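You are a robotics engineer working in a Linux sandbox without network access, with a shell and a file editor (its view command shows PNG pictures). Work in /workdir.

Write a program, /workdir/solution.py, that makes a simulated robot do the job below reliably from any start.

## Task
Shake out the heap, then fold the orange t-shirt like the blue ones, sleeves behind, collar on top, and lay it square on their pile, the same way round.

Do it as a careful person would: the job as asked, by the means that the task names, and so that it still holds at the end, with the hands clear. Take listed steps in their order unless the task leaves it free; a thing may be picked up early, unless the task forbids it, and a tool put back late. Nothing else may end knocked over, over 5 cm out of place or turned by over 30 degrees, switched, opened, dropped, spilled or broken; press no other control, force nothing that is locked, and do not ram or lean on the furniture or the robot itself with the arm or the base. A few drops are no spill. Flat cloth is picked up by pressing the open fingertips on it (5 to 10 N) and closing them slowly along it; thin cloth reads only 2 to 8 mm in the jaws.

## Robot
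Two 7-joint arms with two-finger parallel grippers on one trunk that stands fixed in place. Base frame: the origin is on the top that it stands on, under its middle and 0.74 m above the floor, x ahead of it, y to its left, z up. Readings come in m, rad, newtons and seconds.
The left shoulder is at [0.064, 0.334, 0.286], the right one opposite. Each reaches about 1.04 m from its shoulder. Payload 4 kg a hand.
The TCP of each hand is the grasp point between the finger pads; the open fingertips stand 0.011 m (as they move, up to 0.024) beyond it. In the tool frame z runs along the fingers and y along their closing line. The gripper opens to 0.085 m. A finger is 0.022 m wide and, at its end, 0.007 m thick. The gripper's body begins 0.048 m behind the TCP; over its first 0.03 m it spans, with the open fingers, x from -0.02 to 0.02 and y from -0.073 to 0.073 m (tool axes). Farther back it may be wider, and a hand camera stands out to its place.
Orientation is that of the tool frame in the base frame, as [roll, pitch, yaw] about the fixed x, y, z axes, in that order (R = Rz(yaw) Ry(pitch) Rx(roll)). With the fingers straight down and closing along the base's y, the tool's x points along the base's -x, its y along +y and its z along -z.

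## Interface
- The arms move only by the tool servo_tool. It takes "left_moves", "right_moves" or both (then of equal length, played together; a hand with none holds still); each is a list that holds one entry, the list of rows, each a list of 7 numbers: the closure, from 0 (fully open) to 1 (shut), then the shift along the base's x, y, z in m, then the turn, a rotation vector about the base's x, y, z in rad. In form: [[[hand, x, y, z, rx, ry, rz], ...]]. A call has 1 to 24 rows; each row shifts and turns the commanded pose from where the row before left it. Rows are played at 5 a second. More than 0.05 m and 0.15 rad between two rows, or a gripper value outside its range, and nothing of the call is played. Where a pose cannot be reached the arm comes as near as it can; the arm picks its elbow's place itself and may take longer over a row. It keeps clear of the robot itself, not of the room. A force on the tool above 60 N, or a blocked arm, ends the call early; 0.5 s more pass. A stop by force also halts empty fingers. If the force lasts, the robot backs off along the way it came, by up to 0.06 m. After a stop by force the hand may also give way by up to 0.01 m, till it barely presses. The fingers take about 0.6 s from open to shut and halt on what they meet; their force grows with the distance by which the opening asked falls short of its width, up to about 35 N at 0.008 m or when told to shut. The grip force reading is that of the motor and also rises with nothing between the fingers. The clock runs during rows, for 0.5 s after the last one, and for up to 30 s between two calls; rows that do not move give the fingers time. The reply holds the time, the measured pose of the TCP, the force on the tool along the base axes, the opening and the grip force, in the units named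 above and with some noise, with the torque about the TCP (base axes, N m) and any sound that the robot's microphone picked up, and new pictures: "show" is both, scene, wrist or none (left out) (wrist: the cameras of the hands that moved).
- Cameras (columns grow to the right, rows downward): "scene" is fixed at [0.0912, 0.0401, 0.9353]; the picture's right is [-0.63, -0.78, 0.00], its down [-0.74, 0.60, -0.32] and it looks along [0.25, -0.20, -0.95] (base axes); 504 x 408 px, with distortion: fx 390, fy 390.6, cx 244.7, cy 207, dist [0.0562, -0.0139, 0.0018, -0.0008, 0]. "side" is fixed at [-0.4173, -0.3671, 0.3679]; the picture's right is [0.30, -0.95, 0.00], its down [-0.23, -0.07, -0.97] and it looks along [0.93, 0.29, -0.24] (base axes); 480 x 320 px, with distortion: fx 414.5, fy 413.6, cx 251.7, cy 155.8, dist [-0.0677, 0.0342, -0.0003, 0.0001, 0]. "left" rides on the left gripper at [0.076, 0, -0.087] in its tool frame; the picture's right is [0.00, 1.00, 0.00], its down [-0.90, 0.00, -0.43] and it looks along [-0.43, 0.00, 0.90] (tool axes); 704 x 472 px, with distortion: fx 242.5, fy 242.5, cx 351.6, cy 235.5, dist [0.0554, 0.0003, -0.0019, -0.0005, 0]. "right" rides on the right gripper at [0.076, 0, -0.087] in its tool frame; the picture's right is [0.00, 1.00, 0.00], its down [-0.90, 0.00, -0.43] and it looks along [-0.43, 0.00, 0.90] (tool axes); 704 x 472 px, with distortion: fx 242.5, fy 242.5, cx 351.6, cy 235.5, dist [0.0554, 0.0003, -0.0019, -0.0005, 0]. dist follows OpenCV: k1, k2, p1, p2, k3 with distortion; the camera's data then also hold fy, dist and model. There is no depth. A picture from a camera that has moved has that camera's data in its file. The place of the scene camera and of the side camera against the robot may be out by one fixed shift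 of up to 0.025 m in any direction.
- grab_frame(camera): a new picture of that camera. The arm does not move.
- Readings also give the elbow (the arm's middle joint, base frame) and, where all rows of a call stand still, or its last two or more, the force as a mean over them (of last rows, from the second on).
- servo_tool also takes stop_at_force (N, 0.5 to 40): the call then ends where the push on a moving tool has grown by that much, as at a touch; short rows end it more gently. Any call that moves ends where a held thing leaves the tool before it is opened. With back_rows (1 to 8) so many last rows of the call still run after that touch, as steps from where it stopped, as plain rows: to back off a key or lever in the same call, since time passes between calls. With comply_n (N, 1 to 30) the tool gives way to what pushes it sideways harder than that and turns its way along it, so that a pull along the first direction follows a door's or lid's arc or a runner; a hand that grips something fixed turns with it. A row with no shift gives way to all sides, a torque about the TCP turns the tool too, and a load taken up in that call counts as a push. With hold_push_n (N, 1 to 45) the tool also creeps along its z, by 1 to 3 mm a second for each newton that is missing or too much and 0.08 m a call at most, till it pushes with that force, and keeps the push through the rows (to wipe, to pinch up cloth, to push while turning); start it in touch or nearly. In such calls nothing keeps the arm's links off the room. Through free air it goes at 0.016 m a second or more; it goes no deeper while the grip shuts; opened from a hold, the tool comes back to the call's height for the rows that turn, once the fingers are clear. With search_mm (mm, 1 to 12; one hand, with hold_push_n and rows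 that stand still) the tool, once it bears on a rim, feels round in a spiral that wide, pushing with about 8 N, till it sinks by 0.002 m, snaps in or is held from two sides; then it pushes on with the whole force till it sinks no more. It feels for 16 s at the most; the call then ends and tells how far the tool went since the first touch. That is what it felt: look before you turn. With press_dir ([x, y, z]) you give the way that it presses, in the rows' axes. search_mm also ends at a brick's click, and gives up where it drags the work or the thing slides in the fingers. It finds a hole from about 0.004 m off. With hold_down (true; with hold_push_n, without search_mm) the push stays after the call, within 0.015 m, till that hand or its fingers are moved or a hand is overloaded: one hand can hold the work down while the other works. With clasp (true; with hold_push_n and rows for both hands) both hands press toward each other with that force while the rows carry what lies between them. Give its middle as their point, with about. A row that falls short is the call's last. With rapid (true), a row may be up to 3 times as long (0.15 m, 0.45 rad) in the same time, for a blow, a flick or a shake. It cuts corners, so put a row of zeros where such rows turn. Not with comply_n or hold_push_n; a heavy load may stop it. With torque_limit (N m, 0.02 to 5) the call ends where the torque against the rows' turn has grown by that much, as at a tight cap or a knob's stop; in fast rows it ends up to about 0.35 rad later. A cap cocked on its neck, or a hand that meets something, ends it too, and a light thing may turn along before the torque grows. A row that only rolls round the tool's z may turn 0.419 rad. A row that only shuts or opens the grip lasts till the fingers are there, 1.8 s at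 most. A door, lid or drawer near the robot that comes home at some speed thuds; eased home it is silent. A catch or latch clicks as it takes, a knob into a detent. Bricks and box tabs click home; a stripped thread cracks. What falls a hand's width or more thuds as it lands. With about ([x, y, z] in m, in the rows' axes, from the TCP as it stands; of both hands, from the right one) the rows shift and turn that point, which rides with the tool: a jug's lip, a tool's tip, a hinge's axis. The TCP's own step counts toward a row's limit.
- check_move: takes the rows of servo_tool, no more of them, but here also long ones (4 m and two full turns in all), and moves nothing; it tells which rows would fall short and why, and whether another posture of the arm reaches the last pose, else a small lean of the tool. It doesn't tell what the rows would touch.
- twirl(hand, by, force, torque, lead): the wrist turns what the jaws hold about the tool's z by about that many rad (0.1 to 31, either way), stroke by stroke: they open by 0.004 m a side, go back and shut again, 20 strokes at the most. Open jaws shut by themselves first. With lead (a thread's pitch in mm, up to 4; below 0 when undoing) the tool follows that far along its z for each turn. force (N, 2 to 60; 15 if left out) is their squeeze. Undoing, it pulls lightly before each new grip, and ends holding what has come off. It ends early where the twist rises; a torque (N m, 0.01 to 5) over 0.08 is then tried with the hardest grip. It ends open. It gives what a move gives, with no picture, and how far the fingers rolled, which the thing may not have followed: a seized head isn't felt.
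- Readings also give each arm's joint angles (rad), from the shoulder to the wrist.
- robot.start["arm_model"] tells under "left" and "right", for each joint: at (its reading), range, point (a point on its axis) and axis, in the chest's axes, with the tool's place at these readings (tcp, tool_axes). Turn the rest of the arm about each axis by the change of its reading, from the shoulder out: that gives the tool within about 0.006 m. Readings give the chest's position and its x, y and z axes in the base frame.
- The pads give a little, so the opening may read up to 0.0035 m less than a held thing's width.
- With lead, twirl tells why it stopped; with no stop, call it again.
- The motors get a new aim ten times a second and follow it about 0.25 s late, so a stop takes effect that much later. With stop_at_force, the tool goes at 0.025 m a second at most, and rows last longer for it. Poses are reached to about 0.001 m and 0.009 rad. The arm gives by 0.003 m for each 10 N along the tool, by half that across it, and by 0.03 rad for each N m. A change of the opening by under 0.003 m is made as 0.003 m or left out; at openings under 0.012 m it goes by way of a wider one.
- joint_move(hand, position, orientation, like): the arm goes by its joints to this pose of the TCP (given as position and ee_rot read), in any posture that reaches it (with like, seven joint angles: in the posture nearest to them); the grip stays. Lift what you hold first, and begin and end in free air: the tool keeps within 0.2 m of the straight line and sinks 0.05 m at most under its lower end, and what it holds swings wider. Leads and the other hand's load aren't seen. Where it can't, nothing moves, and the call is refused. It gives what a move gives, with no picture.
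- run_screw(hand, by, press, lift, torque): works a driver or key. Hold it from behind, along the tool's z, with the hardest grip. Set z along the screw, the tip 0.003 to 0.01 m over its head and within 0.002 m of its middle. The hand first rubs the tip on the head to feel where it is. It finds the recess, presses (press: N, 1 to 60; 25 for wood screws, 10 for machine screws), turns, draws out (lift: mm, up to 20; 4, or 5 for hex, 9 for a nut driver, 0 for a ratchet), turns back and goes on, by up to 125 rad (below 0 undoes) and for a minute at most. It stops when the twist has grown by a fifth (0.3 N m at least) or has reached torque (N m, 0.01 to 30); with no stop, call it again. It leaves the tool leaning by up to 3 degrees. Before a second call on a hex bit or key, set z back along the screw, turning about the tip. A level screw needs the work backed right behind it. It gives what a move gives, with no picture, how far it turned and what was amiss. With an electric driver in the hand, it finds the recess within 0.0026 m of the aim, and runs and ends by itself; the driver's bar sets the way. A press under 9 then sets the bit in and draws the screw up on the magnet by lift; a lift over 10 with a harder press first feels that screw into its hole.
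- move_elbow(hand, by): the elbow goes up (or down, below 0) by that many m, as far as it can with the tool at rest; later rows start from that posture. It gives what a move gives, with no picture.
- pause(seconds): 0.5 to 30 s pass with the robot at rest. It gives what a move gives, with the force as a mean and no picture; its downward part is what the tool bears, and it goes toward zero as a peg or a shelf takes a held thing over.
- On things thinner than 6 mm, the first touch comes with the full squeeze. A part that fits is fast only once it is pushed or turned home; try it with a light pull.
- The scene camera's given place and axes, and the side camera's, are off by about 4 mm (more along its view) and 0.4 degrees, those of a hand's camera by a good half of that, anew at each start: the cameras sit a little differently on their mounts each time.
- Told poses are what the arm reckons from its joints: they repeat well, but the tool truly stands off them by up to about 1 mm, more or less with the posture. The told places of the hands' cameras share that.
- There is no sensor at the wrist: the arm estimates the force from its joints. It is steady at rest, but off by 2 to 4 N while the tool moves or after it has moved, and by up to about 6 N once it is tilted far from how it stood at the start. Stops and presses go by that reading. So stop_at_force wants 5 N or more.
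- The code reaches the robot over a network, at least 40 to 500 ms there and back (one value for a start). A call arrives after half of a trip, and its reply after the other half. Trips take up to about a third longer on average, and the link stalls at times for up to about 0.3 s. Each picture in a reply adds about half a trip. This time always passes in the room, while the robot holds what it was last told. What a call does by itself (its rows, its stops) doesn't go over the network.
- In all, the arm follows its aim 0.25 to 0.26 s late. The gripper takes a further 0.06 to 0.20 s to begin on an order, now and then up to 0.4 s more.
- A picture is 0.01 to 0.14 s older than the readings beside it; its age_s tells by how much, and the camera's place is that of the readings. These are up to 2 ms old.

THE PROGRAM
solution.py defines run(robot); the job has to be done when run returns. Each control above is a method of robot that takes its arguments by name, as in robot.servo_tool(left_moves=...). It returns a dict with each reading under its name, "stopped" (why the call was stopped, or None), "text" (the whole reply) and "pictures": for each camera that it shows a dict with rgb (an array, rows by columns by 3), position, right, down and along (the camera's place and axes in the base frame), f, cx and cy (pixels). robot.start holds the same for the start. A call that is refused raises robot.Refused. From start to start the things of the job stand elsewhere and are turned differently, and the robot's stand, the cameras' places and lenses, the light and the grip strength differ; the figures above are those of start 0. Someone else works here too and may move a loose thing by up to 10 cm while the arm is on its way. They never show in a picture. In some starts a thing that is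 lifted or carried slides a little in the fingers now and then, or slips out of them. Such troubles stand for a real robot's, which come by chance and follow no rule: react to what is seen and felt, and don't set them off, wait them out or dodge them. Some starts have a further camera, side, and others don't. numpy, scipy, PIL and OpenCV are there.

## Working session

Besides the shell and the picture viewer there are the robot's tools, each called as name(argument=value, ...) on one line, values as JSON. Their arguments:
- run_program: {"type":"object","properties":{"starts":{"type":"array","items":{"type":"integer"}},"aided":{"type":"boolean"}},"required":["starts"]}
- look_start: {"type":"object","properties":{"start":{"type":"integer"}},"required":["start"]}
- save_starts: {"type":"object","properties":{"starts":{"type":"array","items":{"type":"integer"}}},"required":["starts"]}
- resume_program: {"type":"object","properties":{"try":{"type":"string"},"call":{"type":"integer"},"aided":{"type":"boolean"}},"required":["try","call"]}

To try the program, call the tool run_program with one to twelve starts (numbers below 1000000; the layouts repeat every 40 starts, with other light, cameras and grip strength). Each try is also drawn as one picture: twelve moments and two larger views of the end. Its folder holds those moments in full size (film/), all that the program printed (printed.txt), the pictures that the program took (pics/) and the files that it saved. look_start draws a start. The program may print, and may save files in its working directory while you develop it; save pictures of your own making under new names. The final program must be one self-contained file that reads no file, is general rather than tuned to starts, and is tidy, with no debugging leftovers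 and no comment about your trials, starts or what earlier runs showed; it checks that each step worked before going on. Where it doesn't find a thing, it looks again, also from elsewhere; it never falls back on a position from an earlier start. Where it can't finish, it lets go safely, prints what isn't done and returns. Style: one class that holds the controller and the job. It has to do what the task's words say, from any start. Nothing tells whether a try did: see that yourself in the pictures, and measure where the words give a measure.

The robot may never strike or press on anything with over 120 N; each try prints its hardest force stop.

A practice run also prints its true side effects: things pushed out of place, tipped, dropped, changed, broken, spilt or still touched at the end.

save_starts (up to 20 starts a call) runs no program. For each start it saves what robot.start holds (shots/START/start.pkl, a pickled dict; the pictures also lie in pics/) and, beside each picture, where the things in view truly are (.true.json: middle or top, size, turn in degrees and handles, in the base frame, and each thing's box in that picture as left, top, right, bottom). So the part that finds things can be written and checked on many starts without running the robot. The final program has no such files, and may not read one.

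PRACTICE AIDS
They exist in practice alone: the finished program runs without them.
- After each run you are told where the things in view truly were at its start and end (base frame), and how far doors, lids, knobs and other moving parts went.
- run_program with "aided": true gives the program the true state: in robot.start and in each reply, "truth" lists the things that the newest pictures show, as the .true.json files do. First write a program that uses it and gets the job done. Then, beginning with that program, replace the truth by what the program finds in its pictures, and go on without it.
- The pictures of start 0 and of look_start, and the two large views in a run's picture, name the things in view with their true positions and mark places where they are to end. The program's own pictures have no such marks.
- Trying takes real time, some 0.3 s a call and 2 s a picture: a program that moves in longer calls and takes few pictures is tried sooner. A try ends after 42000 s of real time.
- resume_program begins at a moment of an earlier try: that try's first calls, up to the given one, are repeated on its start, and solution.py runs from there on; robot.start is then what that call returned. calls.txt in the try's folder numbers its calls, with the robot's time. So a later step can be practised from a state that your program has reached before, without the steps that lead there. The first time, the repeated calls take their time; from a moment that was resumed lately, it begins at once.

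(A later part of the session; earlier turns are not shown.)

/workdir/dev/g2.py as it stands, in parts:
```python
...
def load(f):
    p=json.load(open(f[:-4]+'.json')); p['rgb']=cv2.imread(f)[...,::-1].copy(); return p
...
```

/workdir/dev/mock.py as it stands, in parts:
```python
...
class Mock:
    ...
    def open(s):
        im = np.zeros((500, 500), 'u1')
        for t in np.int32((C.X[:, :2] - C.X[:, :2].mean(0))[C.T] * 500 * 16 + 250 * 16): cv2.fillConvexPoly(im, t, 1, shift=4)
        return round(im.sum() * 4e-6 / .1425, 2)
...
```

```bash
cd /workdir; cat dev/mock.py; cat dev/h2.py; python3 dev/h2.py 009 | cut -c1-250 | head -60
```

```text
"""Local stand-in for the robot: own cloth model, min-norm IK, simple renderer."""
import numpy as np, cv2, pickle, os, sys
sys.path.insert(0, '/workdir/dev')
from scipy.spatial.transform import Rotation as Rot
import cloth as C, kin
LAY = pickle.load(open('/workdir/dev/lay.pkl', 'rb'))
LAY[25]['pile'] = np.array([.35, .32]); LAY[25]['yaw'] = 93
HANDS = ('left', 'right')
def ext(w): return 0.024 - (0.0567 - np.sqrt(0.057 ** 2 - (w / 2 - 0.006) ** 2))
def starpoly(c, r):
    a = np.pi / 2 + np.arange(10) * np.pi / 5; k = np.where(np.arange(10) % 2, .42, 1.) * r
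    return np.c_[c[0] + k * np.cos(a), c[1] + k * np.sin(a)]
TEX = np.zeros((2, 450, 500, 3), 'u1'); TEX[:] = (238, 150, 60)
px = lambda P: np.int32(np.asarray(P) * 1000 + [250, 10])
for f in (0, 1):
    cv2.polylines(TEX[f], [px(C.OUT)], True, (205, 125, 45), 3); cv2.line(TEX[f], px((-.157, .02)), px((.157, .02)), (215, 130, 50), 2)
    cv2.ellipse(TEX[f], px((0, .42)), (58, 62 if f == 0 else 40), 0, 0, 360, (200, 120, 45), 3)
cv2.fillPoly(TEX[0], [px(starpoly((0, .265), .053))], (250, 246, 238))
PTEX = np.zeros((229, 189, 3), 'u1'); PTEX[:] = (85, 140, 200)
cv2.fillPoly(PTEX, [np.int32(starpoly((0, .06), .065) * 1000 + [94, 0])], (250, 250, 250)); cv2.ellipse(PTEX, (94, 229), (55, 55), 0, 0, 360, (65, 110, 170), 3)
POST = [(x, 0, .09, .023) for x in np.arange(-.09, .07, .03)] + [(0, 0, .015, .046), (0, 0, .05, .035)] + [(-.28 * (z - .1), 0, z, .02) for z in np.arange(.13, .9, .03)]
def spheres(p, R, P, w):
    loc = [(0, s * (w / 2 + .004), .008, .011) for s in (1, -1)] + [(0, s * (w / 2 + .008), -.02, .013) for s in (1, -1)] + [(0, s * (w / 2 * .6 + .028), -.06, .02) for s in (1, -1)]
    loc += [(0, 0, -.09, .04), (0, 0, -.125, .04), (0, 0, -.16, .042), (0, 0, -.2, .038), (0, 0, -.25, .042), (0, 0, -.31, .055), (.08, 0, -.098, .022), (.055, .025, -.165, .028), (.055, -.025, -.165, .028)]
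    loc = np.array(loc); S = [np.c_[p + loc[:, :3] @ R.T, loc[:, 3]]]
    S.append(np.c_[np.linspace(P[5], P[3], 6)[1:], [.042, .042, .046, .046, .065]]); S.append(np.c_[np.linspace(P[3], P[1], 8)[1:], [.048] * 6 + [.065]])
    S.append(np.c_[np.linspace([*P[1][:2], .2], [*P[1][:2], .02], 5), [.047] * 5])
    return np.concatenate(S)
ICO = None
def ico():
    from scipy.spatial import ConvexHull
    k = np.arange(26) + .5; z = 1 - 2 * k / 26; a = k * 2.39996; V = np.c_[np.sqrt(1 - z * z) * np.cos(a), np.sqrt(1 - z * z) * np.sin(a), z]
    return V * 1.06, ConvexHull(V).simplices
IV, IT = ico()
class Refused(Exception): pass
class Mock:
    Refused = Refused
    def __init__(s, start, heap=True, bend=0.022, film=None, slip=0.0):
        s.rng = np.random.RandomState(start); L = s.L = LAY[start % 40]; e = float(np.nanmedian(L['edge'][:2])); s.t = 0; s.notes = []; s.film = []; s.filming = film; s.slip = slip
        r2 = 2 ** .5
        if L['straight']: s.poly = np.array([(e, .6), (e, -.6), (e - .24, -.6), (e - .62, -.22), (-.15, -.22), (-.15, .22), (e - .62, .22), (e - .24, .6)]); s.poly = s.poly[cv2.convexHull(s.poly.astype('f4'), returnPoints=False)[:, 0]]
        else:
            uv = lambda u, v: ((u + v) / r2, (v - u) / r2)
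            s.poly = np.array([uv(e, .58), uv(e, -.62), (-.24, -.55), (-.24, .1), (-.05, .29), (.58 * r2 - .29, .29)])
        C.table(s.poly); C.F[0] = bend; s.setpile(L['pile'], np.radians(L['yaw']))
        C.CYL[0, 2:] = .047, .1
        s.arm = {h: kin.Arm(h) for h in HANDS}
        st = pickle.load(open(f'/workdir/shots/{start % 40}/start.pkl', 'rb')); s.st0 = st
        s.p = {}; s.R = {}; s.P = {}; s.w = {h: .085 for h in HANDS}; s.c = {h: 0. for h in HANDS}; s.hold = {h: None for h in HANDS}; s.force = {h: np.zeros(3) for h in HANDS}
        for h in HANDS: s.arm[h].q = np.array(st[h + '_joint angles']); s.p[h], s.R[h], s.P[h], _ = s.arm[h].fk(s.arm[h].q)
        s.cmd = {h: (s.p[h].copy(), s.R[h].copy()) for h in HANDS}; s.quiet = 0; s.mingap = 1; s.maxopen = 0
        s.tint = s.rng.uniform(.9, 1.1, 3) * s.rng.uniform(.75, 1.05)
        if heap: s.heap(np.array(L['heap']), start)
        s.start = s.reply(['scene']); s.start['arm_model'] = st['arm_model']
    def setpile(s, c, a):
        s.pc, s.pa = np.array(c, float), a; C.BOX[0, :2] = c; C.BOX[1, :2] = np.cos(a), np.sin(a); C.BOX[2, :2] = -np.sin(a), np.cos(a)
    def heap(s, c, seed):
        f = f'/workdir/dev/heap{seed % 13}.npy'
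        if not os.path.exists(f):
            rng = np.random.RandomState(seed % 13); C.table([(-9, -9), (9, -9), (9, 9), (-9, 9)])
            C.reset(np.c_[C.U + 2, np.full(C.N, .5)]); i = C.key((rng.uniform(-.13, .13), rng.uniform(.05, .36))); C.W[i] = 0; C.KV[:] = 0; C.TH[:, 0] = i
            for k in range(200): C.advance()
            for k in range(200):
                C.KV[i, :3] = .12 * np.sin(k * .09 + seed), .12 * np.cos(k * .07), -.22; C.advance()
            C.W[:] = 1; C.TH[:] = -1
            for k in range(260):
                d = C.X[:, :2] - C.X[:, :2].mean(0); n = np.linalg.norm(d, axis=1)[:, None]; C.EXT[:, :2] = -d / n * 25 * (n > .095) * (k < 160); C.advance()
            np.save(f, C.X[:, :3] - [*C.X[:, :2].mean(0), 0]); C.table(s.poly)
        C.reset(Rot.from_euler('z', s.rng.uniform(0, 7)).apply(np.load(f)) + [*c, 0])
        for k in range(30): C.advance()
    def flat(s, c, a, up=True):
        U = (C.U - [0, .21]) * [1 if up else -1, 1]; C.reset(Rot.from_euler('z', a - np.pi / 2).apply(np.c_[U, np.full(C.N, .05)]) + [*c, 0])
        for k in range(80): C.advance()
    def note(s, t):
        if not s.notes or s.notes[-1][1][:14] != t[:14] or s.t - s.notes[-1][0] > 3: s.notes.append((round(s.t, 1), t))
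    def reply(s, cams=(), stopped=None):
        r = dict(t=s.t, stopped=stopped, text='', pictures={c: s.render(c) for c in cams})
        for h in HANDS:
            w = s.w[h] if s.hold[h] is None or s.w[h] > .006 else .005
            r.update({h + '_position': s.p[h].round(4).tolist(), h + '_ee_rot': Rot.from_matrix(s.R[h]).as_euler('xyz').tolist(), h + '_force': (s.force[h] + s.rng.normal(0, .8, 3)).round(1).tolist(),
                      h + '_grip_width': round(w, 4), h + '_finger_force': 0, h + '_joint angles': s.arm[h].q.round(3).tolist(), h + '_elbow': s.P[h][3].tolist()})
        X = C.X[:, :3]; r['truth'] = [dict(name='orange t-shirt', centre=X.mean(0).tolist(), own_corners=X[C.KEYS[:4]].round(3).tolist(), neck=X[C.KEYS[4]].round(3).tolist(), lies_open=s.open(), top_z=float(X[:, 2].max()))]
        s.maxopen = max(s.maxopen, r['truth'][0]['lies_open'])
        return r
    def open(s):
        im = np.zeros((500, 500), 'u1')
        for t in np.int32((C.X[:, :2] - C.X[:, :2].mean(0))[C.T] * 500 * 16 + 250 * 16): cv2.fillConvexPoly(im, t, 1, shift=4)
        return round(im.sum() * 4e-6 / .1425, 2)
    def camera(s, c):
        if c in HANDS:
            R = s.R[c]; a = np.array([-.43, 0, .9]); a /= np.linalg.norm(a); r = np.array([0, 1., 0])
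            return dict(position=s.p[c] + R @ [.076, 0, -.087], right=R @ r, down=R @ np.cross(a, r), along=R @ a, f=242.5, fy=242.5, cx=351.6, cy=235.5, dist=[0] * 5), 704, 472
        if c == 'film':
            a = np.array([-.62, .25, -.75]); a /= np.linalg.norm(a); r = np.cross(a, [0, 0, 1]); r /= np.linalg.norm(r)
            return dict(position=np.array([.28, -.05, .12]) - a * 1.1, right=r, down=np.cross(a, r), along=a, f=420, fy=420, cx=200, cy=160, dist=[0] * 5), 400, 320
        p = s.st0['pictures'][c]; return {**{k: np.array(p[k]) for k in ('position', 'right', 'down', 'along')}, **{k: p[k] for k in ('f', 'cx', 'cy')}, 'fy': p['f'], 'dist': [0] * 5}, p['rgb'].shape[1], p['rgb'].shape[0]
    def render(s, c):
        p, W, H = s.camera(c); B = np.array([p['right'], p['down'], p['along']]); o = p['position']
        V = [C.X[:, :3]]; A = [np.c_[C.U, C.NRM[:, 2], C.NRM[:, 0] + .5 * C.NRM[:, 1]]]; T = [np.c_[C.T, np.ones(C.NT)]]; n = C.N
        ex, ey = C.BOX[1, :3], C.BOX[2, :3]; q = np.array([(-1, -1), (1, -1), (1, 1), (-1, 1)]); top = np.r_[s.pc, .042] + q[:, :1] * ex * .0945 + q[:, 1:] * ey * .1145
        V += [top, top * [1, 1, 0]]; A += [np.c_[(q + 1) * [94, 114], q]] * 2; T += [np.array([(0, 1, 2, 3), (0, 2, 3, 3)] + [t for i in range(4) for t in ((i, (i + 1) % 4, i + 4, 4), ((i + 1) % 4, i + 4, (i + 1) % 4 + 4, 4))]) + [n, n, n, 0]]; n += 8
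        for h in HANDS + ('post',):
            S = np.array(POST) if h == 'post' else spheres(s.p[h], s.R[h], s.P[h], s.w[h])
            if c == 'top': continue
            if c == 'film' and h != 'post': S = np.r_[S[:9], S[12:13], S[-6:]]
            for i, x in enumerate(S):
                if h == c and 6 <= i <= 14: continue
                V.append(x[:3] + IV * x[3]); A.append(np.c_[IV, IV[:, 0]]); T.append(np.c_[IT + n, np.full(len(IT), 5 if h == 'post' or i < 8 else 6)]); n += len(IV)
        V = (np.concatenate(V) - o) @ B.T; T = np.concatenate(T); z = np.where(V[:, 2] > .02, V[:, 2], -1)
        C.RV[:n, :3] = np.c_[V[:, 0] / z * p['f'] + p['cx'], V[:, 1] / z * p['f'] + p['cy'], 1 / z]; C.RA[:n] = np.concatenate(A); C.RT[:len(T)] = T; C.I[4:7] = len(T), W, H
        u, v = np.meshgrid((np.arange(W, dtype='f4') - p['cx']) / p['f'], (np.arange(H, dtype='f4') - p['cy']) / p['f']); d = np.stack([u, v, np.ones_like(u)], -1) @ B
        k = -o[2] / np.minimum(d[..., 2], -1e-6); g = o[:2] + d[..., :2] * k[..., None]; on = ((g @ C.TAB[:C.I[3], :2].T + C.TAB[:C.I[3], 2]) < 0).all(-1)
        C.ZB[:H, :W] = np.where(on, 1 / k, 0); C.IB[:] = 0; C.raster(); m = C.IB[:H, :W]; a = C.AB[:H, :W]
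        im = np.where(on[..., None], np.float32([92, 135, 108]), np.float32([205, 175, 135]))
        for i, f in ((1, 0), (2, 1)):
            b = a[m == i]; t = px(b[:, :2]); im[m == i] = TEX[f][t[:, 1].clip(0, 449), t[:, 0].clip(0, 499)] * (.55 + .45 * np.abs(b[:, 2] * .95 + .25 * b[:, 3]))[:, None]
        t = np.int32(a[m == 3]); im[m == 3] = PTEX[t[:, 1].clip(0, 228), t[:, 0].clip(0, 188)]; im[m == 4] = 40, 75, 120
        im[m == 5] = 45; im[m == 6] = 200 + 30 * a[m == 6][:, 2:3]
        zb = C.ZB[:H, :W]; dep = 1 / np.maximum(zb, .5); im *= (1 - np.clip((dep - cv2.GaussianBlur(dep, (0, 0), 2.5)) * 50, 0, .3) * (zb > 0))[..., None]
        p['rgb'] = np.clip(cv2.GaussianBlur(im, (0, 0), .7) * s.tint + s.rng.normal(0, 2, (H, W, 1)), 0, 255).astype('u1'); return p
    def grab_frame(s, camera): s.wait(.3); return s.reply([camera])
    def pause(s, seconds): s.wait(seconds); return s.reply()
    def wait(s, t):
        for k in range(int(round(t / .1))): s.tick({h: (s.p[h], s.R[h], s.w[h]) for h in HANDS})
    def shot(s, tag=''):
        im = s.render('film')['rgb'][..., ::-1].copy(); cv2.putText(im, f'{s.t:.1f} {tag}', (3, 16), 0, .5, (0, 255, 255), 1); s.film.append(im)
    def catch(s, h):
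        L = (C.X[:, :3] - s.p[h]) @ s.R[h]; w = s.w[h]
        ok = (abs(L[:, 0]) < .0125) & (abs(L[:, 1]) < w / 2 + .009) & (L[:, 2] < ext(w) + .0065) & (L[:, 2] > -.05) & (C.W > 0)
        if not ok.any(): return
        i = np.nonzero(ok)[0]; L = L[i]; lay = np.clip(ext(w) - L[:, 2], 0, .03)
        y = L[:, 1]; lo, hi = max(y.min() - .006, -w / 2), min(y.max() + .006, w / 2); m = (lo + hi) / 2; half = (hi - lo) / 2
        E = np.c_[L[:, 0], np.tanh((y - m) / .004) * (.0022 + lay * .3), .021 - np.clip(half - abs(y - m), -.0, .05) * .9 - lay * .5]
        s.hold[h] = dict(i=i, L=L, E=E, w=w); C.W[i] = 0
        C.TH[:, HANDS.index(h)] = i[np.argmin(C.GEO[:, i], axis=1)]
    def drop(s, h):
        if s.hold[h] is not None: C.W[s.hold[h]['i']] = 1; s.hold[h] = None; C.TH[:, HANDS.index(h)] = -1
    def tick(s, goal):
        """0.1 s"""
        moving = False
        for h in HANDS:
            p, R, w = goal[h]; w = np.clip(w, s.w[h] - .016, s.w[h] + .016)
            if w < s.w[h] - 1e-4 and s.hold[h] is None and s.w[h] > .008: s.catch(h)
            if w > s.w[h] + 1e-4 and w > .012: s.drop(h)
            mv = np.abs(p - s.p[h]).max() > 1e-5 or np.abs(R - s.R[h]).max() > 1e-4
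            if mv:
                s.p[h], s.R[h], s.P[h], _ = s.arm[h].ik(p, R); e = np.linalg.norm(s.p[h] - p); a = Rot.from_matrix(s.R[h] @ R.T).magnitude()
                if e > .004 or a > .06: s.note(f'short {h} {e:.3f} {a:.2f} at {p.round(2)} q {s.arm[h].q.round(2)}')
            k = s.hold[h]; moving |= k is not None and (mv or w != s.w[h]); s.w[h] = w
            if k is not None:
                f = np.clip(1 - w / k['w'], 0, 1); L = k['L'] + (k['E'] - k['L']) * [f, f, np.sqrt(1 - (1 - f) ** 2)]; x = s.p[h] + L @ s.R[h].T; x[:, 2] = np.maximum(x[:, 2], .002)
                C.KV[k['i'], :3] = (x - C.X[k['i'], :3]) / .1
                if s.slip and s.p[h][2] > .08 and mv and s.rng.rand() < s.slip: s.drop(h); s.note('slip ' + h)
            tips = s.p[h] + np.array([(x, y * (w / 2 + .004), ext(w)) for x in (-.011, .011) for y in (-1, 1)]) @ s.R[h].T
            d = tips[:, :2] - s.pc; g = np.where((abs(d @ C.BOX[1, :2]) < .0945) & (abs(d @ C.BOX[2, :2]) < .1145), .042, 0) - tips[:, 2]
            s.force[h] = np.array([0., 0, max(0, g.max() + .002) * 3300])
            if s.force[h][2] > 25: s.note(f'press {h} {s.force[h][2]:.0f} N at {s.p[h].round(3)}')
        if all(s.hold[h] is not None for h in HANDS):
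            a, b = s.hold['left']['i'], s.hold['right']['i']; over = (np.linalg.norm(C.X[a, None, :3] - C.X[b, :3], axis=2) - C.GEO[np.ix_(a, b)]).max()
            d = s.p['right'] - s.p['left']; f = max(0, over) * 300 * d / np.linalg.norm(d); s.force['left'] += f; s.force['right'] -= f
            if over > .03: s.note(f'overstretch {over:.3f}')
        S = {h: spheres(s.p[h], s.R[h], s.P[h], s.w[h]) for h in HANDS}; S['post'] = np.array(POST); S['l'] = S['left'][:15]; S['r'] = S['right'][:15]; S['lb'] = S['left'][-9:]; S['rb'] = S['right'][-9:]
        for a, b in (('left', 'right'), ('left', 'post'), ('right', 'post'), ('l', 'lb'), ('r', 'rb')):
            g = np.linalg.norm(S[a][:, None, :3] - S[b][:, :3], axis=2) - S[a][:, None, 3] - S[b][:, 3]; s.mingap = min(s.mingap, g.min())
            if g.min() < 0: s.note(f'HIT {a}-{b} {g.min():.3f} {divmod(int(g.argmin()), g.shape[1])} L{s.p["left"].round(2)} R{s.p["right"].round(2)}')
        for h in HANDS:
            if (S[h][4:15, 2] - S[h][4:15, 3]).min() < 0: s.note('HIT table ' + h)
        s.t += .1; held = any(k is not None for k in s.hold.values())
        if held: s.quiet = 0
        if s.quiet < 12: C.advance(80); s.quiet += 1
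        if s.filming and held and round(s.t * 10) % s.filming == 0: s.shot()
    def servo_tool(s, left_moves=None, right_moves=None, rapid=False, stop_at_force=None, show=None, **kw):
        mv = {h: np.array(m[0], float) for h, m in (('left', left_moves), ('right', right_moves)) if m}; n = len(next(iter(mv.values()))); k = 3 if rapid else 1
        for m in mv.values():
            if len(m) != n or not 1 <= n <= 24 or np.linalg.norm(m[:, 1:4], axis=1).max() > .05 * k or np.linalg.norm(m[:, 4:], axis=1).max() > .15 * k or m[:, 0].min() < 0 or m[:, 0].max() > 1: raise Refused('bad rows')
        s.wait(.2); f0 = {h: s.force[h].copy() for h in mv}; aim = {h: [(s.p[h], s.R[h], s.w[h])] for h in HANDS}
        for i in range(n):
            sub = 2
            if stop_at_force: sub = max(2, int(max(np.linalg.norm(m[i, 1:4]) for m in mv.values()) / .0025))
            if all(np.linalg.norm(m[i, 1:]) < .001 for m in mv.values()) and any(m[i, 0] != s.c[h] for h, m in mv.items()): sub = 8
            for h in HANDS:
                r = mv[h][i] if h in mv else np.r_[s.c[h], np.zeros(6)]; s.c[h] = r[0]
                for j in range(sub):
                    p, R, w = aim[h][-1]; aim[h].append((p + r[1:4] / sub, Rot.from_rotvec(r[4:] / sub).as_matrix() @ R, .085 * (1 - r[0])))
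        N = len(aim['left']); stopped = None
        for i in range(1, N + 5):
            a, b = min(i, N - 1), min(max(i - 1, 0), N - 1)
            s.tick({h: ((aim[h][a][0] + aim[h][b][0]) / 2, aim[h][b][1], aim[h][b][2]) for h in HANDS})
            if stop_at_force and any(np.linalg.norm(s.force[h] - f0[h]) > stop_at_force for h in mv): stopped = 'stopped at touch'; s.wait(.4); break
        s.wait(.2)
        return s.reply({'wrist': list(mv), 'scene': ['scene'], 'both': ['scene', *mv]}.get(show, ()), stopped)
    def joint_move(s, hand, position, orientation, like=None):
        a = s.arm[hand]; a.q = np.array(like, float); s.p[hand], s.R[hand], s.P[hand], _ = a.ik(np.array(position), Rot.from_euler('xyz', orientation).as_matrix(), 40); s.wait(7); return s.reply()
    def topview(s, c=None, size=300):
        c = C.X[:, :2].mean(0) if c is None else c; keep = s.camera
        s.camera = lambda _: (dict(position=np.r_[c, 2.], right=np.array([0, -1., 0]), down=np.array([-1., 0, 0]), along=np.array([0, 0, -1.]), f=1000, fy=1000, cx=size / 2, cy=size / 2, dist=[0] * 5), size, size)
        im = s.render('top')['rgb'][..., ::-1].copy(); s.camera = keep; return im
import pickle,sys,re,glob,numpy as np
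sys.path.insert(0,'/workdir/dev'); from core import *
F=ShirtFolder.__new__(ShirtFolder)
for d in sorted(glob.glob(f'/workdir/runs/{sys.argv[1]}_start*')):
    H=pickle.load(open(d+'/hist.pkl','rb'))
    for i,(k,kw,r) in enumerate(H):
        t=r.get('text','')
        m=re.search(r"(left|right) hand out of reach.*?\((row.*?(meet|7 at).*)\)",t) or re.search(r"stopped in row \d+ \((left|right) hand\): (the force on the tool passed.{20}|the arm was blocked)",t)
        if m:
            F.reading=r; p={h:F.measured(h) for h in HANDS}; h=m[1]
            b=F.limbs(h,p[h]); g=cdist(b,STAND[:,:3])-ARM_RADII[:,None]-STAND[:,3]; a=np.unravel_index(g.argmin(),g.shape)
            o=F.limbs(OTHER[h],p[OTHER[h]]); g2=cdist(b,o)-ARM_RADII[:,None]-ARM_RADII; a2=np.unravel_index(g2.argmin(),g2.shape)
            print(d.split('start')[1],i+1,h,m[2][:70],p[h][:6].round(2),'\n     q',r[h+'_joint angles'],'elb',r[h+'_elbow'],b[-5].round(2),'stand gap',g.min().round(3),a[0],STAND[a[1]].round(2),'other',g2.min().round(3),a2[0],a2[1],p[OTHER[h]][:6].round(2))
12 32 left row 2: the arm would meet the other arm; short by 0.093 m and 0.279 ra [ 0.04 -0.21  0.17 -3.32 -0.12  0.02] 
     q [1.679, 0.648, 0.017, 1.395, 0.124, 1.098, 1.597] elb [0.038, 0.077, 0.6212] [0.03 0.08 0.62] stand gap -0.031 18 [0.06 0.33 0.29 0.06] other 0.038 7 17 [ 0.36 -0.46  0.39  0.08  0.    0.01]
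13 26 left the force on the tool passed its limit at 71 N ( [ 0.53  0.27  0.25  0.34  0.06 -0.05] 
     q [-0.281, 0.607, -0.747, 1.374, 0.429, 1.396, -0.817] elb [0.2851, 0.403, 0.634] [0.26 0.3  0.66] stand gap -0.031 18 [0.06 0.33 0.29 0.06] other 0.393 7 9 [ 0.37 -0.24  0.42  0.47  0.    0.  ]
13 28 left the force on the tool passed its limit at 60 N ( [ 0.51  0.3   0.3   0.16  0.07 -0.15] 
     q [-0.323, 0.522, -0.796, 1.353, 0.466, 1.546, -0.628] elb [0.2519, 0.402, 0.6531] [0.22 0.31 0.67] stand gap -0.031 18 [0.06 0.33 0.29 0.06] other 0.36 7 9 [ 0.34 -0.21  0.46  0.54 -0.    0.  ]
20 166 left row 1: the arm would meet the other arm; short by 0.022 m and 0.0 rad [ 0.05  0.14  0.15  0.72  0.09 -0.22] 
     q [2.627, 0.422, 1.466, 2.374, -0.482, 1.031, -1.525] elb [-0.0889, 0.2331, 0.6667] [0.06 0.26 0.7 ] stand gap -0.031 18 [0.06 0.33 0.29 0.06] other 0.064 7 14 [ 0.32  0.18  0.17  2.2  -0.03  0.17]
29 61 left row 4: the arm would meet the robot's body; short by 0.009 m and 0.0 r [-0.01 -0.03  0.25 -0.53  0.25  0.  ] 
     q [1.171, 0.232, -0.459, 1.859, -0.168, 1.066, -1.011] elb [0.1018, 0.2459, 0.6961] [0.06 0.25 0.7 ] stand gap -0.031 18 [0.06 0.33 0.29 0.06] other 0.175 10 18 [ 0.41 -0.26  0.24 -0.23  0.   -0.  ]
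29 73 left row 1: the arm would meet the robot's body; short by 0.008 m and 0.0 r [-0.07 -0.05  0.06 -1.29  0.13 -0.46] 
     q [1.646, 0.848, -0.161, 1.546, -0.106, 1.18, -0.426] elb [0.0422, 0.0151, 0.5651] [0.01 0.02 0.57] stand gap -0.031 18 [0.06 0.33 0.29 0.06] other 0.068 7 18 [ 0.36 -0.5   0.33  0.   -0.    0.  ]
29 77 left row 1: the arm would meet the robot's body; short by 0.015 m and 0.0 r [-0.06 -0.06  0.07 -1.28  0.14 -0.46] 
     q [1.637, 0.843, -0.141, 1.529, -0.115, 1.21, -0.408] elb [0.045, 0.017, 0.566] [0.01 0.02 0.57] stand gap -0.031 18 [0.06 0.33 0.29 0.06] other 0.057 7 18 [ 0.36 -0.5   0.33  0.   -0.    0.  ]
29 80 left row 2: the arm would meet the robot's body; short by 0.003 m and 0.0 r [-0.05 -0.06  0.07 -1.29  0.13 -0.46] 
     q [1.618, 0.852, -0.147, 1.518, -0.099, 1.216, -0.396] elb [0.05, 0.014, 0.5641] [0.02 0.02 0.57] stand gap -0.031 18 [0.06 0.33 0.29 0.06] other 0.05 7 18 [ 0.36 -0.5   0.33  0.   -0.    0.  ]
29 81 left row 1: the arm would meet the robot's body; short by 0.015 m and 0.0 r [-0.05 -0.06  0.07 -1.29  0.13 -0.46] 
     q [1.618, 0.85, -0.147, 1.52, -0.099, 1.215, -0.396] elb [0.0501, 0.0151, 0.5639] [0.02 0.02 0.57] stand gap -0.031 18 [0.06 0.33 0.29 0.06] other 0.05 7 18 [ 0.36 -0.5   0.33  0.   -0.    0.  ]
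3 77 right row 6: the arm would meet the robot's body; short by 0.032 m and 0.052 [ 0.01  0.    0.22 -0.17  0.23  0.31] 
     q [0.817, 0.667, -1.147, 1.709, 0.283, 1.358, -2.199] elb [0.2408, -0.15, 0.6201] [ 0.07 -0.17  0.68] stand gap -0.031 18 [ 0.06 -0.33  0.29  0.06] other 0.09 7 16 [ 0.43  0.08  0.2  -2.93 -0.    0.2 ]
3 209 right row 10: the arm would meet the robot's body; short by 0.033 m and 0.05 [ 0.09 -0.25  0.3   2.8   0.39  0.08] 
     q [0.675, -0.297, 0.054, 2.187, -0.145, 1.62, 2.192] elb [-0.032, -0.4111, 0.688] [-0.04 -0.4   0.69] stand gap -0.031 18 [ 0.06 -0.33  0.29  0.06] other 0.188 7 7 [ 0.43 -0.03  0.33 -0.29  0.    0.  ]
3 212 right row 2: the arm would meet the robot's body; short by 0.052 m and 0.0 r [ 0.08 -0.26  0.3   2.8   0.39  0.08] 
     q [1.314, -0.393, 0.447, 2.239, -0.094, 1.566, 1.892] elb [0.026, -0.485, 0.6759] [-0.05 -0.41  0.68] stand gap -0.031 18 [ 0.06 -0.33  0.29  0.06] other 0.209 7 7 [ 0.44 -0.02  0.27 -0.29  0.01  0.  ]
3 234 left the arm was blocked [ 0.39  0.12  0.25 -1.59 -0.17  0.21] 
     q [0.48, 0.103, -0.007, 1.99, -0.148, 0.806, 1.194] elb [0.1009, 0.315, 0.7039] [0.1  0.31 0.7 ] stand gap -0.031 18 [0.06 0.33 0.29 0.06] other 0.0 10 10 [ 0.29  0.02  0.22  0.87 -0.2   0.09]
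32 79 right the force on the tool passed its limit at 72 N ( [ 0.38 -0.22  0.13 -2.08 -0.1  -0.36] 
     q [-0.176, 0.325, -0.22, 2.293, -0.634, 0.497, -1.55] elb [0.1889, -0.3592, 0.685] [ 0.19 -0.33  0.69] stand gap -0.031 18 [ 0.06 -0.33  0.29  0.06] other 0.014 0 0 [ 0.38 -0.17  0.12  1.3   0.05  0.36]
34 1 left row 7: joint 6, 7 at its end (1 is at the shoulder); short by 0.007 m  [0.41 0.31 0.34 1.97 0.   0.1 ] 
     q [-0.724, 1.112, -2.253, 1.614, 0.939, 2.053, 3.06] elb [0.3301, 0.59, 0.477] [0.1  0.33 0.7 ] stand gap -0.031 18 [0.06 0.33 0.29 0.06] other 0.314 3 8 [ 0.4  -0.13  0.35  1.83 -0.   -0.  ]
34 5 left row 2: joint 6, 7 at its end (1 is at the shoulder); short by 0.033 m  [0.41 0.31 0.35 1.97 0.   0.1 ] 
     q [-0.723, 1.108, -2.253, 1.614, 0.937, 2.054, 3.06] elb [0.3299, 0.5899, 0.4779] [0.1  0.33 0.7 ] stand gap -0.031 18 [0.06 0.33 0.29 0.06] other 0.374 3 8 [ 0.42 -0.2   0.34  1.53 -0.   -0.01]
34 7 left row 2: joint 6, 7 at its end (1 is at the shoulder); short by 0.022 m  [ 0.41  0.31  0.34  1.96 -0.    0.1 ] 
     q [-0.726, 1.11, -2.258, 1.627, 0.939, 2.049, 3.061] elb [0.3301, 0.5908, 0.477] [0.1  0.33 0.7 ] stand gap -0.031 18 [0.06 0.33 0.29 0.06] other 0.434 3 8 [ 0.43 -0.25  0.34  1.27  0.   -0.  ]
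6 61 left row 10: the arm would meet the robot's body; short by 0.015 m and 0.01 [ 0.01 -0.06  0.07 -0.92  0.02 -0.3 ] 
     q [1.482, 0.744, -0.265, 1.688, 0.14, 1.03, -0.881] elb [0.0909, 0.0481, 0.5968] [0.04 0.05 0.6 ] stand gap -0.031 18 [0.06 0.33 0.29 0.06] other 0.103 7 18 [ 0.3  -0.45  0.06 -0.92 -0.11 -0.19]
6 140 left row 10: the arm would meet the robot's body; short by 0.017 m and 0.01 [ 0.02 -0.06  0.07 -0.92  0.03 -0.3 ] 
     q [1.497, 0.735, -0.23, 1.691, 0.108, 1.028, -0.845] elb [0.086, 0.05, 0.5989] [0.04 0.05 0.6 ] stand gap -0.031 18 [0.06 0.33 0.29 0.06] other 0.101 7 18 [ 0.3  -0.45  0.06 -0.92 -0.11 -0.18]
```

```bash
cd /workdir; python3 dev/g2.py; python3 - <<'E'
import pickle
h=pickle.load(open('/workdir/runs/009_start29/hist.pkl','rb'))
print({a:b for a,b in h[60][2].items() if a not in('truth',)})
E
```

```text
{'stopped': None, 'text': "t: 140.0\nleft_position: [-0.0097, -0.0294, 0.2475]\nleft_ee_rot: [3.014, 0.213, -0.541]\nleft_force: [1.5, -0.5, 1.2]\nleft_moment: [-0.07, -0.14, 0.24]\nleft_grip_width: 0.0032\nleft_finger_force: 8.7\nleft_joint angles: [1.171, 0.232, -0.459, 1.859, -0.168, 1.066, -1.011]\nleft_elbow: [0.1018, 0.2459, 0.6961]\nleft hand out of reach, approached as far as the arm can: row 4 (row 4: the arm would meet the robot's body; short by 0.009 m and 0.0 rad)\nright_position: [0.4083, -0.2625, 0.2391]\nright_ee_rot: [-3.14, 0.005, -0.227]\nright_force: [-3.7, 0.7, 1.9]\nright_moment: [0.13, -0.26, 0.03]\nright_grip_width: 0.0044\nright_finger_force: 26.8\nright_joint angles: [0.22, 0.19, 0.04, 1.878, -0.012, 1.077, -0.401]\nright_elbow: [0.1391, -0.3181, 0.6992]\nleft joints allow a turn about the tool's z of: [0.873, -0.698]\nright joints allow a turn about the tool's z of: [2.793, -4.712]\nchest position: [0.0003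, 0.0001, 0.2857]\nchest axes: [[1.0, 0.0, 0.0], [0.0, 1.0, 0.0], [0.0, 0.0, 1.0]]", 't': 140.0, 'left_position': [-0.0097, -0.0294, 0.2475], 'left_ee_rot': [3.014, 0.213, -0.541], 'left_force': [1.5, -0.5, 1.2], 'left_moment': [-0.07, -0.14, 0.24], 'left_grip_width': 0.0032, 'left_finger_force': 8.7, 'left_joint angles': [1.171, 0.232, -0.459, 1.859, -0.168, 1.066, -1.011], 'left_elbow': [0.1018, 0.2459, 0.6961], 'left hand out of reach, approached as far as the arm can': "row 4 (row 4: the arm would meet the robot's body; short by 0.009 m and 0.0 rad)", 'right_position': [0.4083, -0.2625, 0.2391], 'right_ee_rot': [-3.14, 0.005, -0.227], 'right_force': [-3.7, 0.7, 1.9], 'right_moment': [0.13, -0.26, 0.03], 'right_grip_width': 0.0044, 'right_finger_force': 26.8, 'right_joint angles': [0.22, 0.19, 0.04, 1.878, -0.012, 1.077, -0.401], 'right_elbow': [0.1391, -0.3181, 0.6992], "left joints allow a turn about the tool's z of": [0.873, -0.698], "right joints allow a turn about the tool's z of": [2.793, -4.712], 'chest position': [0.0003, 0.0001, 0.2857], 'chest axes': [[1.0, 0.0, 0.0], [0.0, 1.0, 0.0], [0.0, 0.0, 1.0]]}
```

View /workdir/v/a.png

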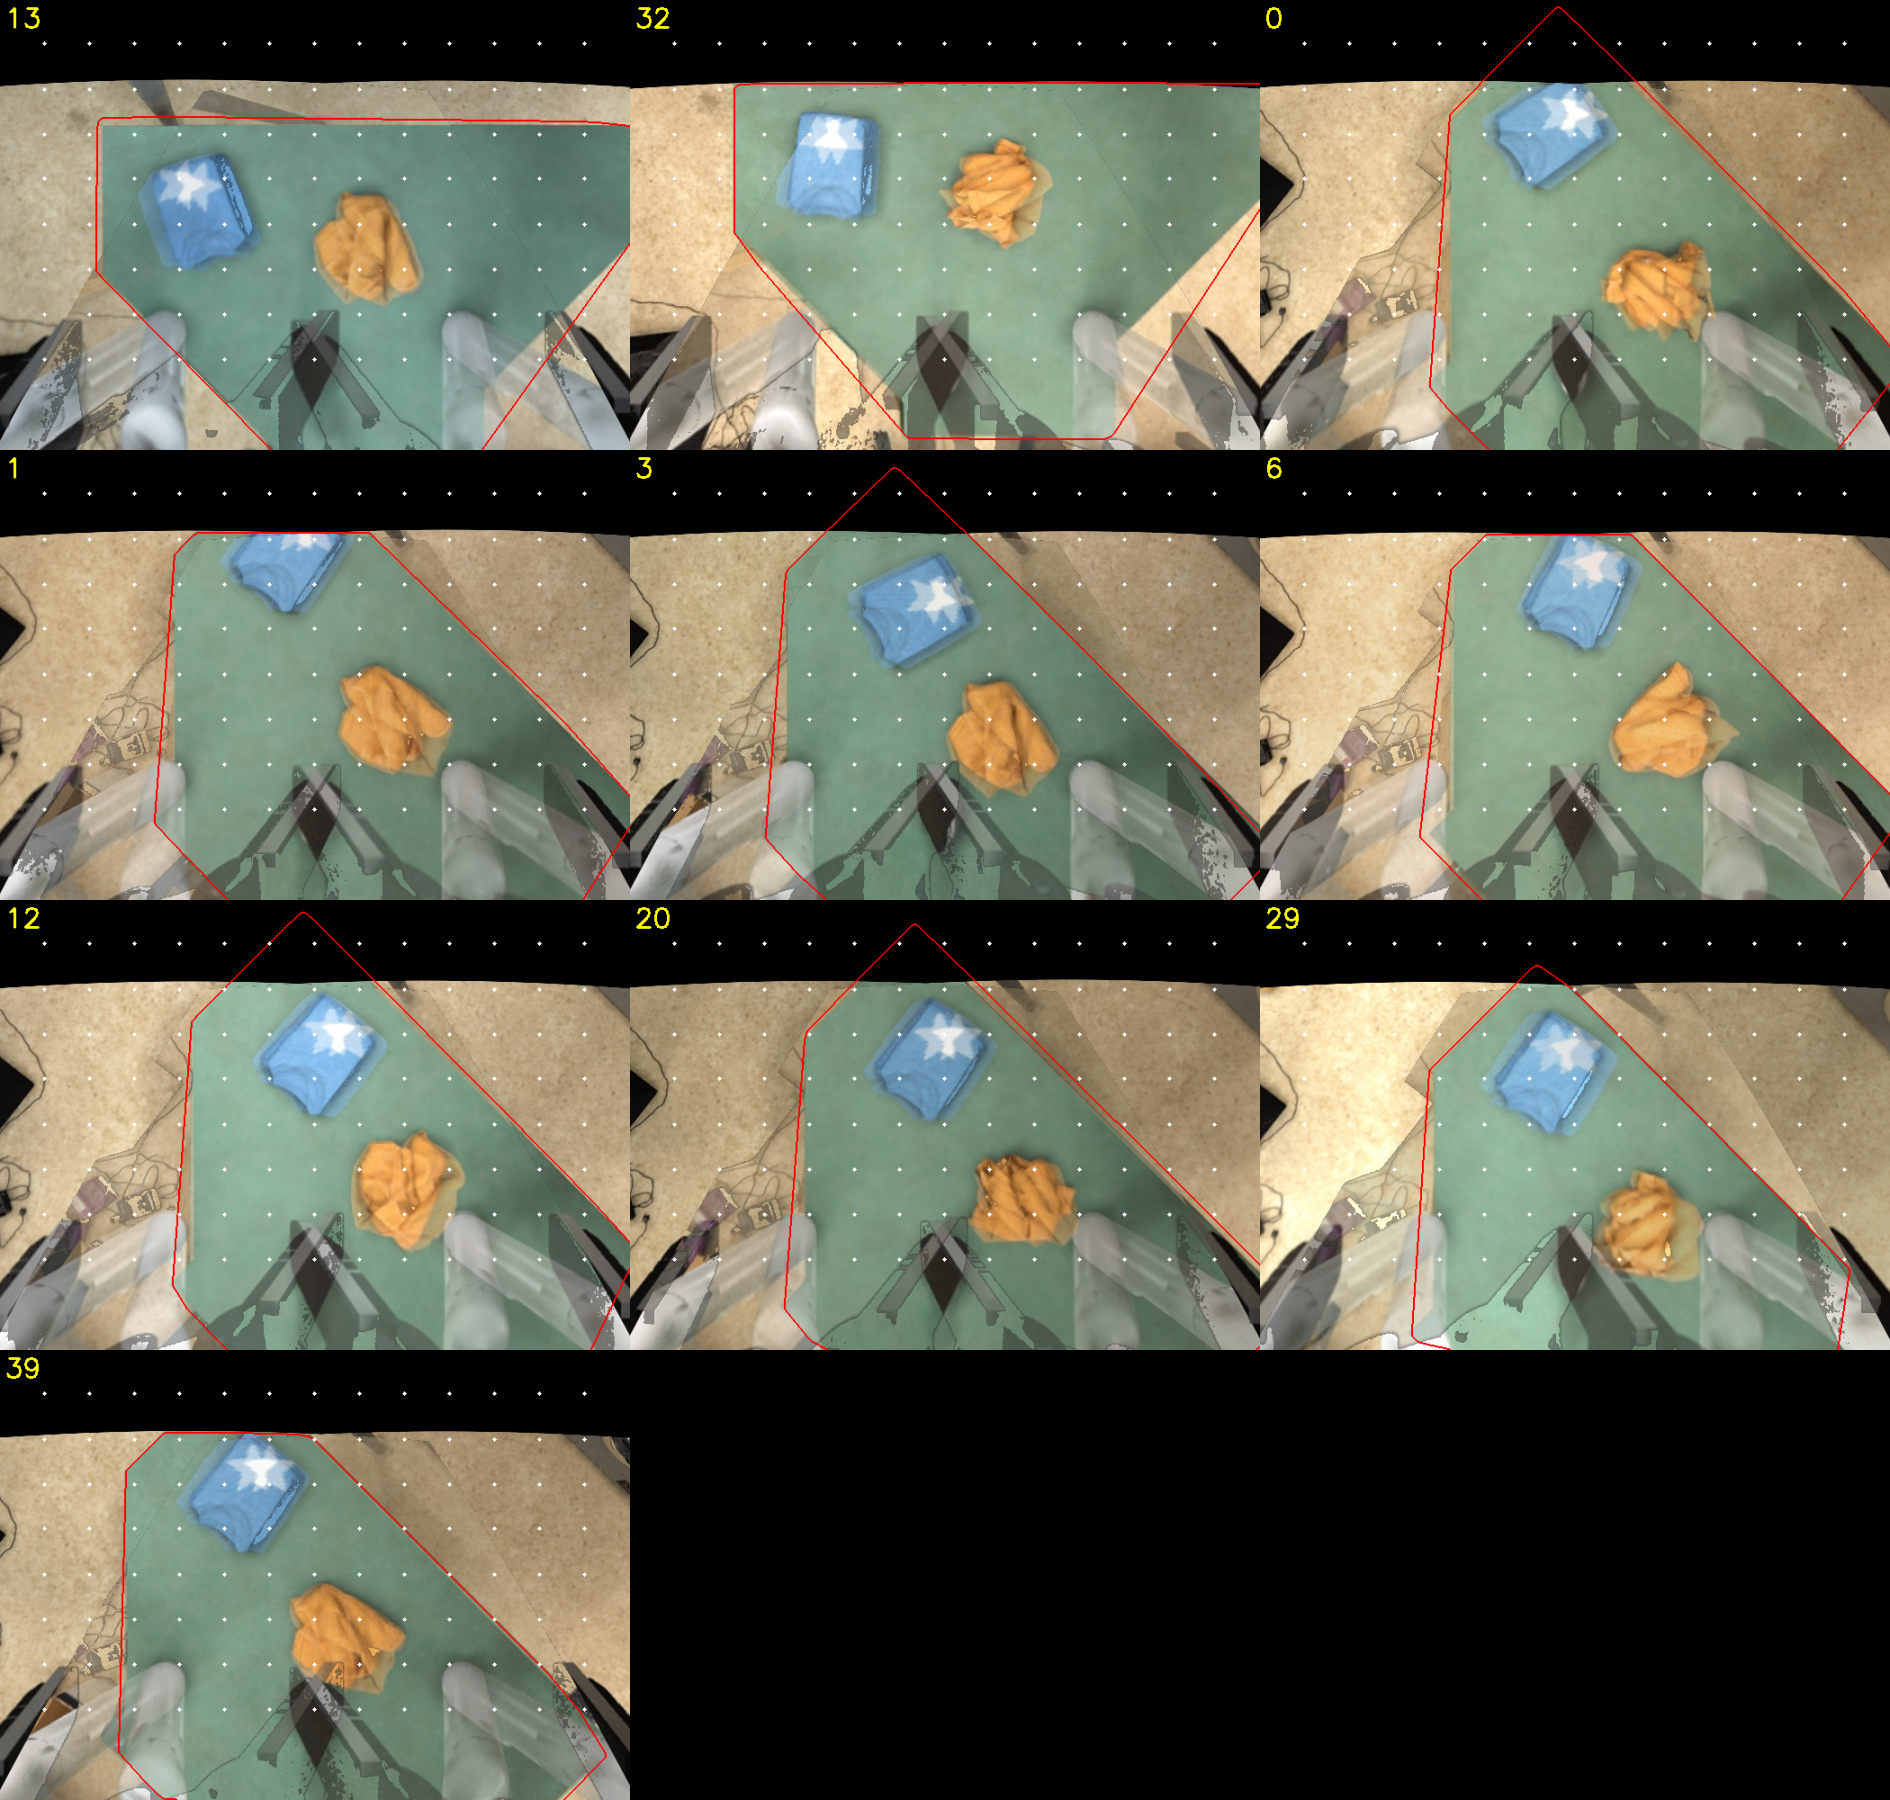

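```bash
cd /workdir; ls runs/009_start0/pics | head -30 | tr '\n' ' '; cat runs/009_start0/pics/$(ls runs/009_start0/pics | grep json | sed -n 6p); echo; head -12 runs/009_start0/calls.txt | cut -c1-150; for s in 0 1 2 3 6 12 13 20 29 32 34 39; do echo $s $(grep -c SETBACK runs/009_start$s/log.txt) $(grep SETBACK runs/009_start$s/log.txt | sed 's/.*SETBACK //; s/ l \[.*//' | cut -c1-28 | sort | uniq -c | tr '\n' ';'); done; cat dev/v1.py | head -40
```

```text
000_left.json 000_left.png 000_right.json 000_right.png 000_scene.json 000_scene.png 000_side.json 000_side.png 004_left.json 004_left.png 005_right.json 005_right.png 007_scene.json 007_scene.png 013_left.json 013_left.png 018_right.json 018_right.png 022_left.json 022_left.png 023_left.json 023_left.png 028_right.json 028_right.png 032_left.json 032_left.png 033_left.json 033_left.png 038_right.json 038_right.png {"position": [0.4553, -0.2808, 0.5271], "right": [-0.0007, -1.0, 0.0009], "down": [-0.9033, 0.001, 0.429], "along": [-0.429, -0.0005, -0.9033], "f": 242.5, "cx": 351.6, "cy": 235.5, "fy": 242.5, "dist": [0.0554, 0.0003, -0.0019, -0.0005, 0], "model": "radial", "age_s": 0.032}
1 9.3 s servo_tool
2 10.2 s servo_tool
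3 10.3 s grab_frame
4 10.7 s grab_frame
5 13.3 s servo_tool
6 13.4 s grab_frame
7 16.2 s servo_tool
8 18.7 s joint_move
9 20.8 s joint_move
10 21.7 s servo_tool
11 21.8 s grab_frame
12 24.6 s servo_tool
0 27 27 the shirt or the pile has be;
1 1 1 the shirt or the pile has be;
2 1 1 the shirt or the pile has be;
3 5 1 stopped in row 6 (left hand); 1 the hem is not to be found; 3 the shirt or the pile has be;
6 2 1 the fingers found no cloth; 1 the shirt or the pile has be;
12 30 30 the shirt or the pile has be;
13 71 1 stopped in row 10 (left hand; 1 stopped in row 4 (left hand); 69 the shirt or the pile has be;
20 2 1 the hem is not to be found; 1 the shirt or the pile has be;
29 10 1 the fingers found no cloth; 9 the shirt or the pile has be;
32 1 1 stopped in row 2 (right hand;
34 0
39 48 48 the shirt or the pile has be;
import sys,glob,re,time; sys.path.insert(0,'/workdir/dev')
from core import *; from mont import mont; from geo import loadpic
import pickle
class R:
    def grab_frame(s,camera): return {'pictures':{camera:s.pic}}
r=R(); r.start=pickle.load(open('/workdir/shots/32/start.pkl','rb'))
t=time.time(); f=ShirtFolder(r); print('init',time.time()-t,f.shapes[0].shape)
f.at={h:f.parked(h) for h in HANDS}
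def px(p): i=(p-GRID[0,0])/CELL; return (int(699-i[1]),int(499-i[0]))
out=[]
for d in sorted(glob.glob('/workdir/runs/00[58]_start*')):
    s=int(d.split('start')[1]); e={13:.51,25:.51,34:.565}.get(s%40,.612)
    f.edge_distance=np.minimum(e-GRID[...,0],.5-abs(GRID[...,1])); f.tint={}
    for m in sorted(glob.glob(d+'/m*.png')):
        if not re.search('diam|sleeves|flat',m) or ('005' in d and 'diam' in m): continue
        im=cv2.imread(m)[...,::-1]
        if im.shape[0]!=500: continue
        r.pic=dict(rgb=im.copy(),position=[.3,0,50],right=[0,-1,0],down=[-1,0,0],along=[0,0,-1],f=25000,cx=350,cy=250)
        f.hidden=lambda *a: np.zeros(GRID.shape[:2],bool)
        t=time.time(); v=f.view('right'); mask,star=f.shirt_mask(v)
        if area(mask)<.004: continue
        c=Cloth(mask,GRID[mask],GRID[mask&~ndimage.binary_erosion(mask)],star,v)
        best=max((f.recognise(c,np.array([k,0.])) for k in ((1,-1) if 'flat' in m else (1,))),key=lambda s:s.match); sh=best
        o=im[...,::-1].copy()
        for p in c.outline: o[px(p)[::-1]]=(255,255,255)
        o[star[::-1,::-1]]=(255,0,255)
        for k,col in ((sh.corners,(0,0,255)),(sh.cuffs,(255,0,0))):
            for p in k:
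                if p is not None: cv2.circle(o,px(p),5,col,2)
        tx=f"{d.split('/')[-1][2]} {s} m{sh.match:.2f} {sh.face_up}"
        if 'flat' in m:
            O,a,share=max((f.fit_flat(c,k*towards(-.14)) for k in (1,-1)),key=lambda q:q.share); tx+=f' s{share:.2f}'
            for x in (-.093,0,.093): cv2.line(o,px(place(O,a,(x,0))),px(place(O,a,(x,.42))),(0,0,0),1)
        o=o[70:350,240:560].copy(); cv2.putText(o,tx,(3,16),0,.6,(0,255,255),2); out.append(o)
print(len(out),time.time()-t)
cv2.imwrite('/workdir/v/a.png',mont(out,9,.68))
```

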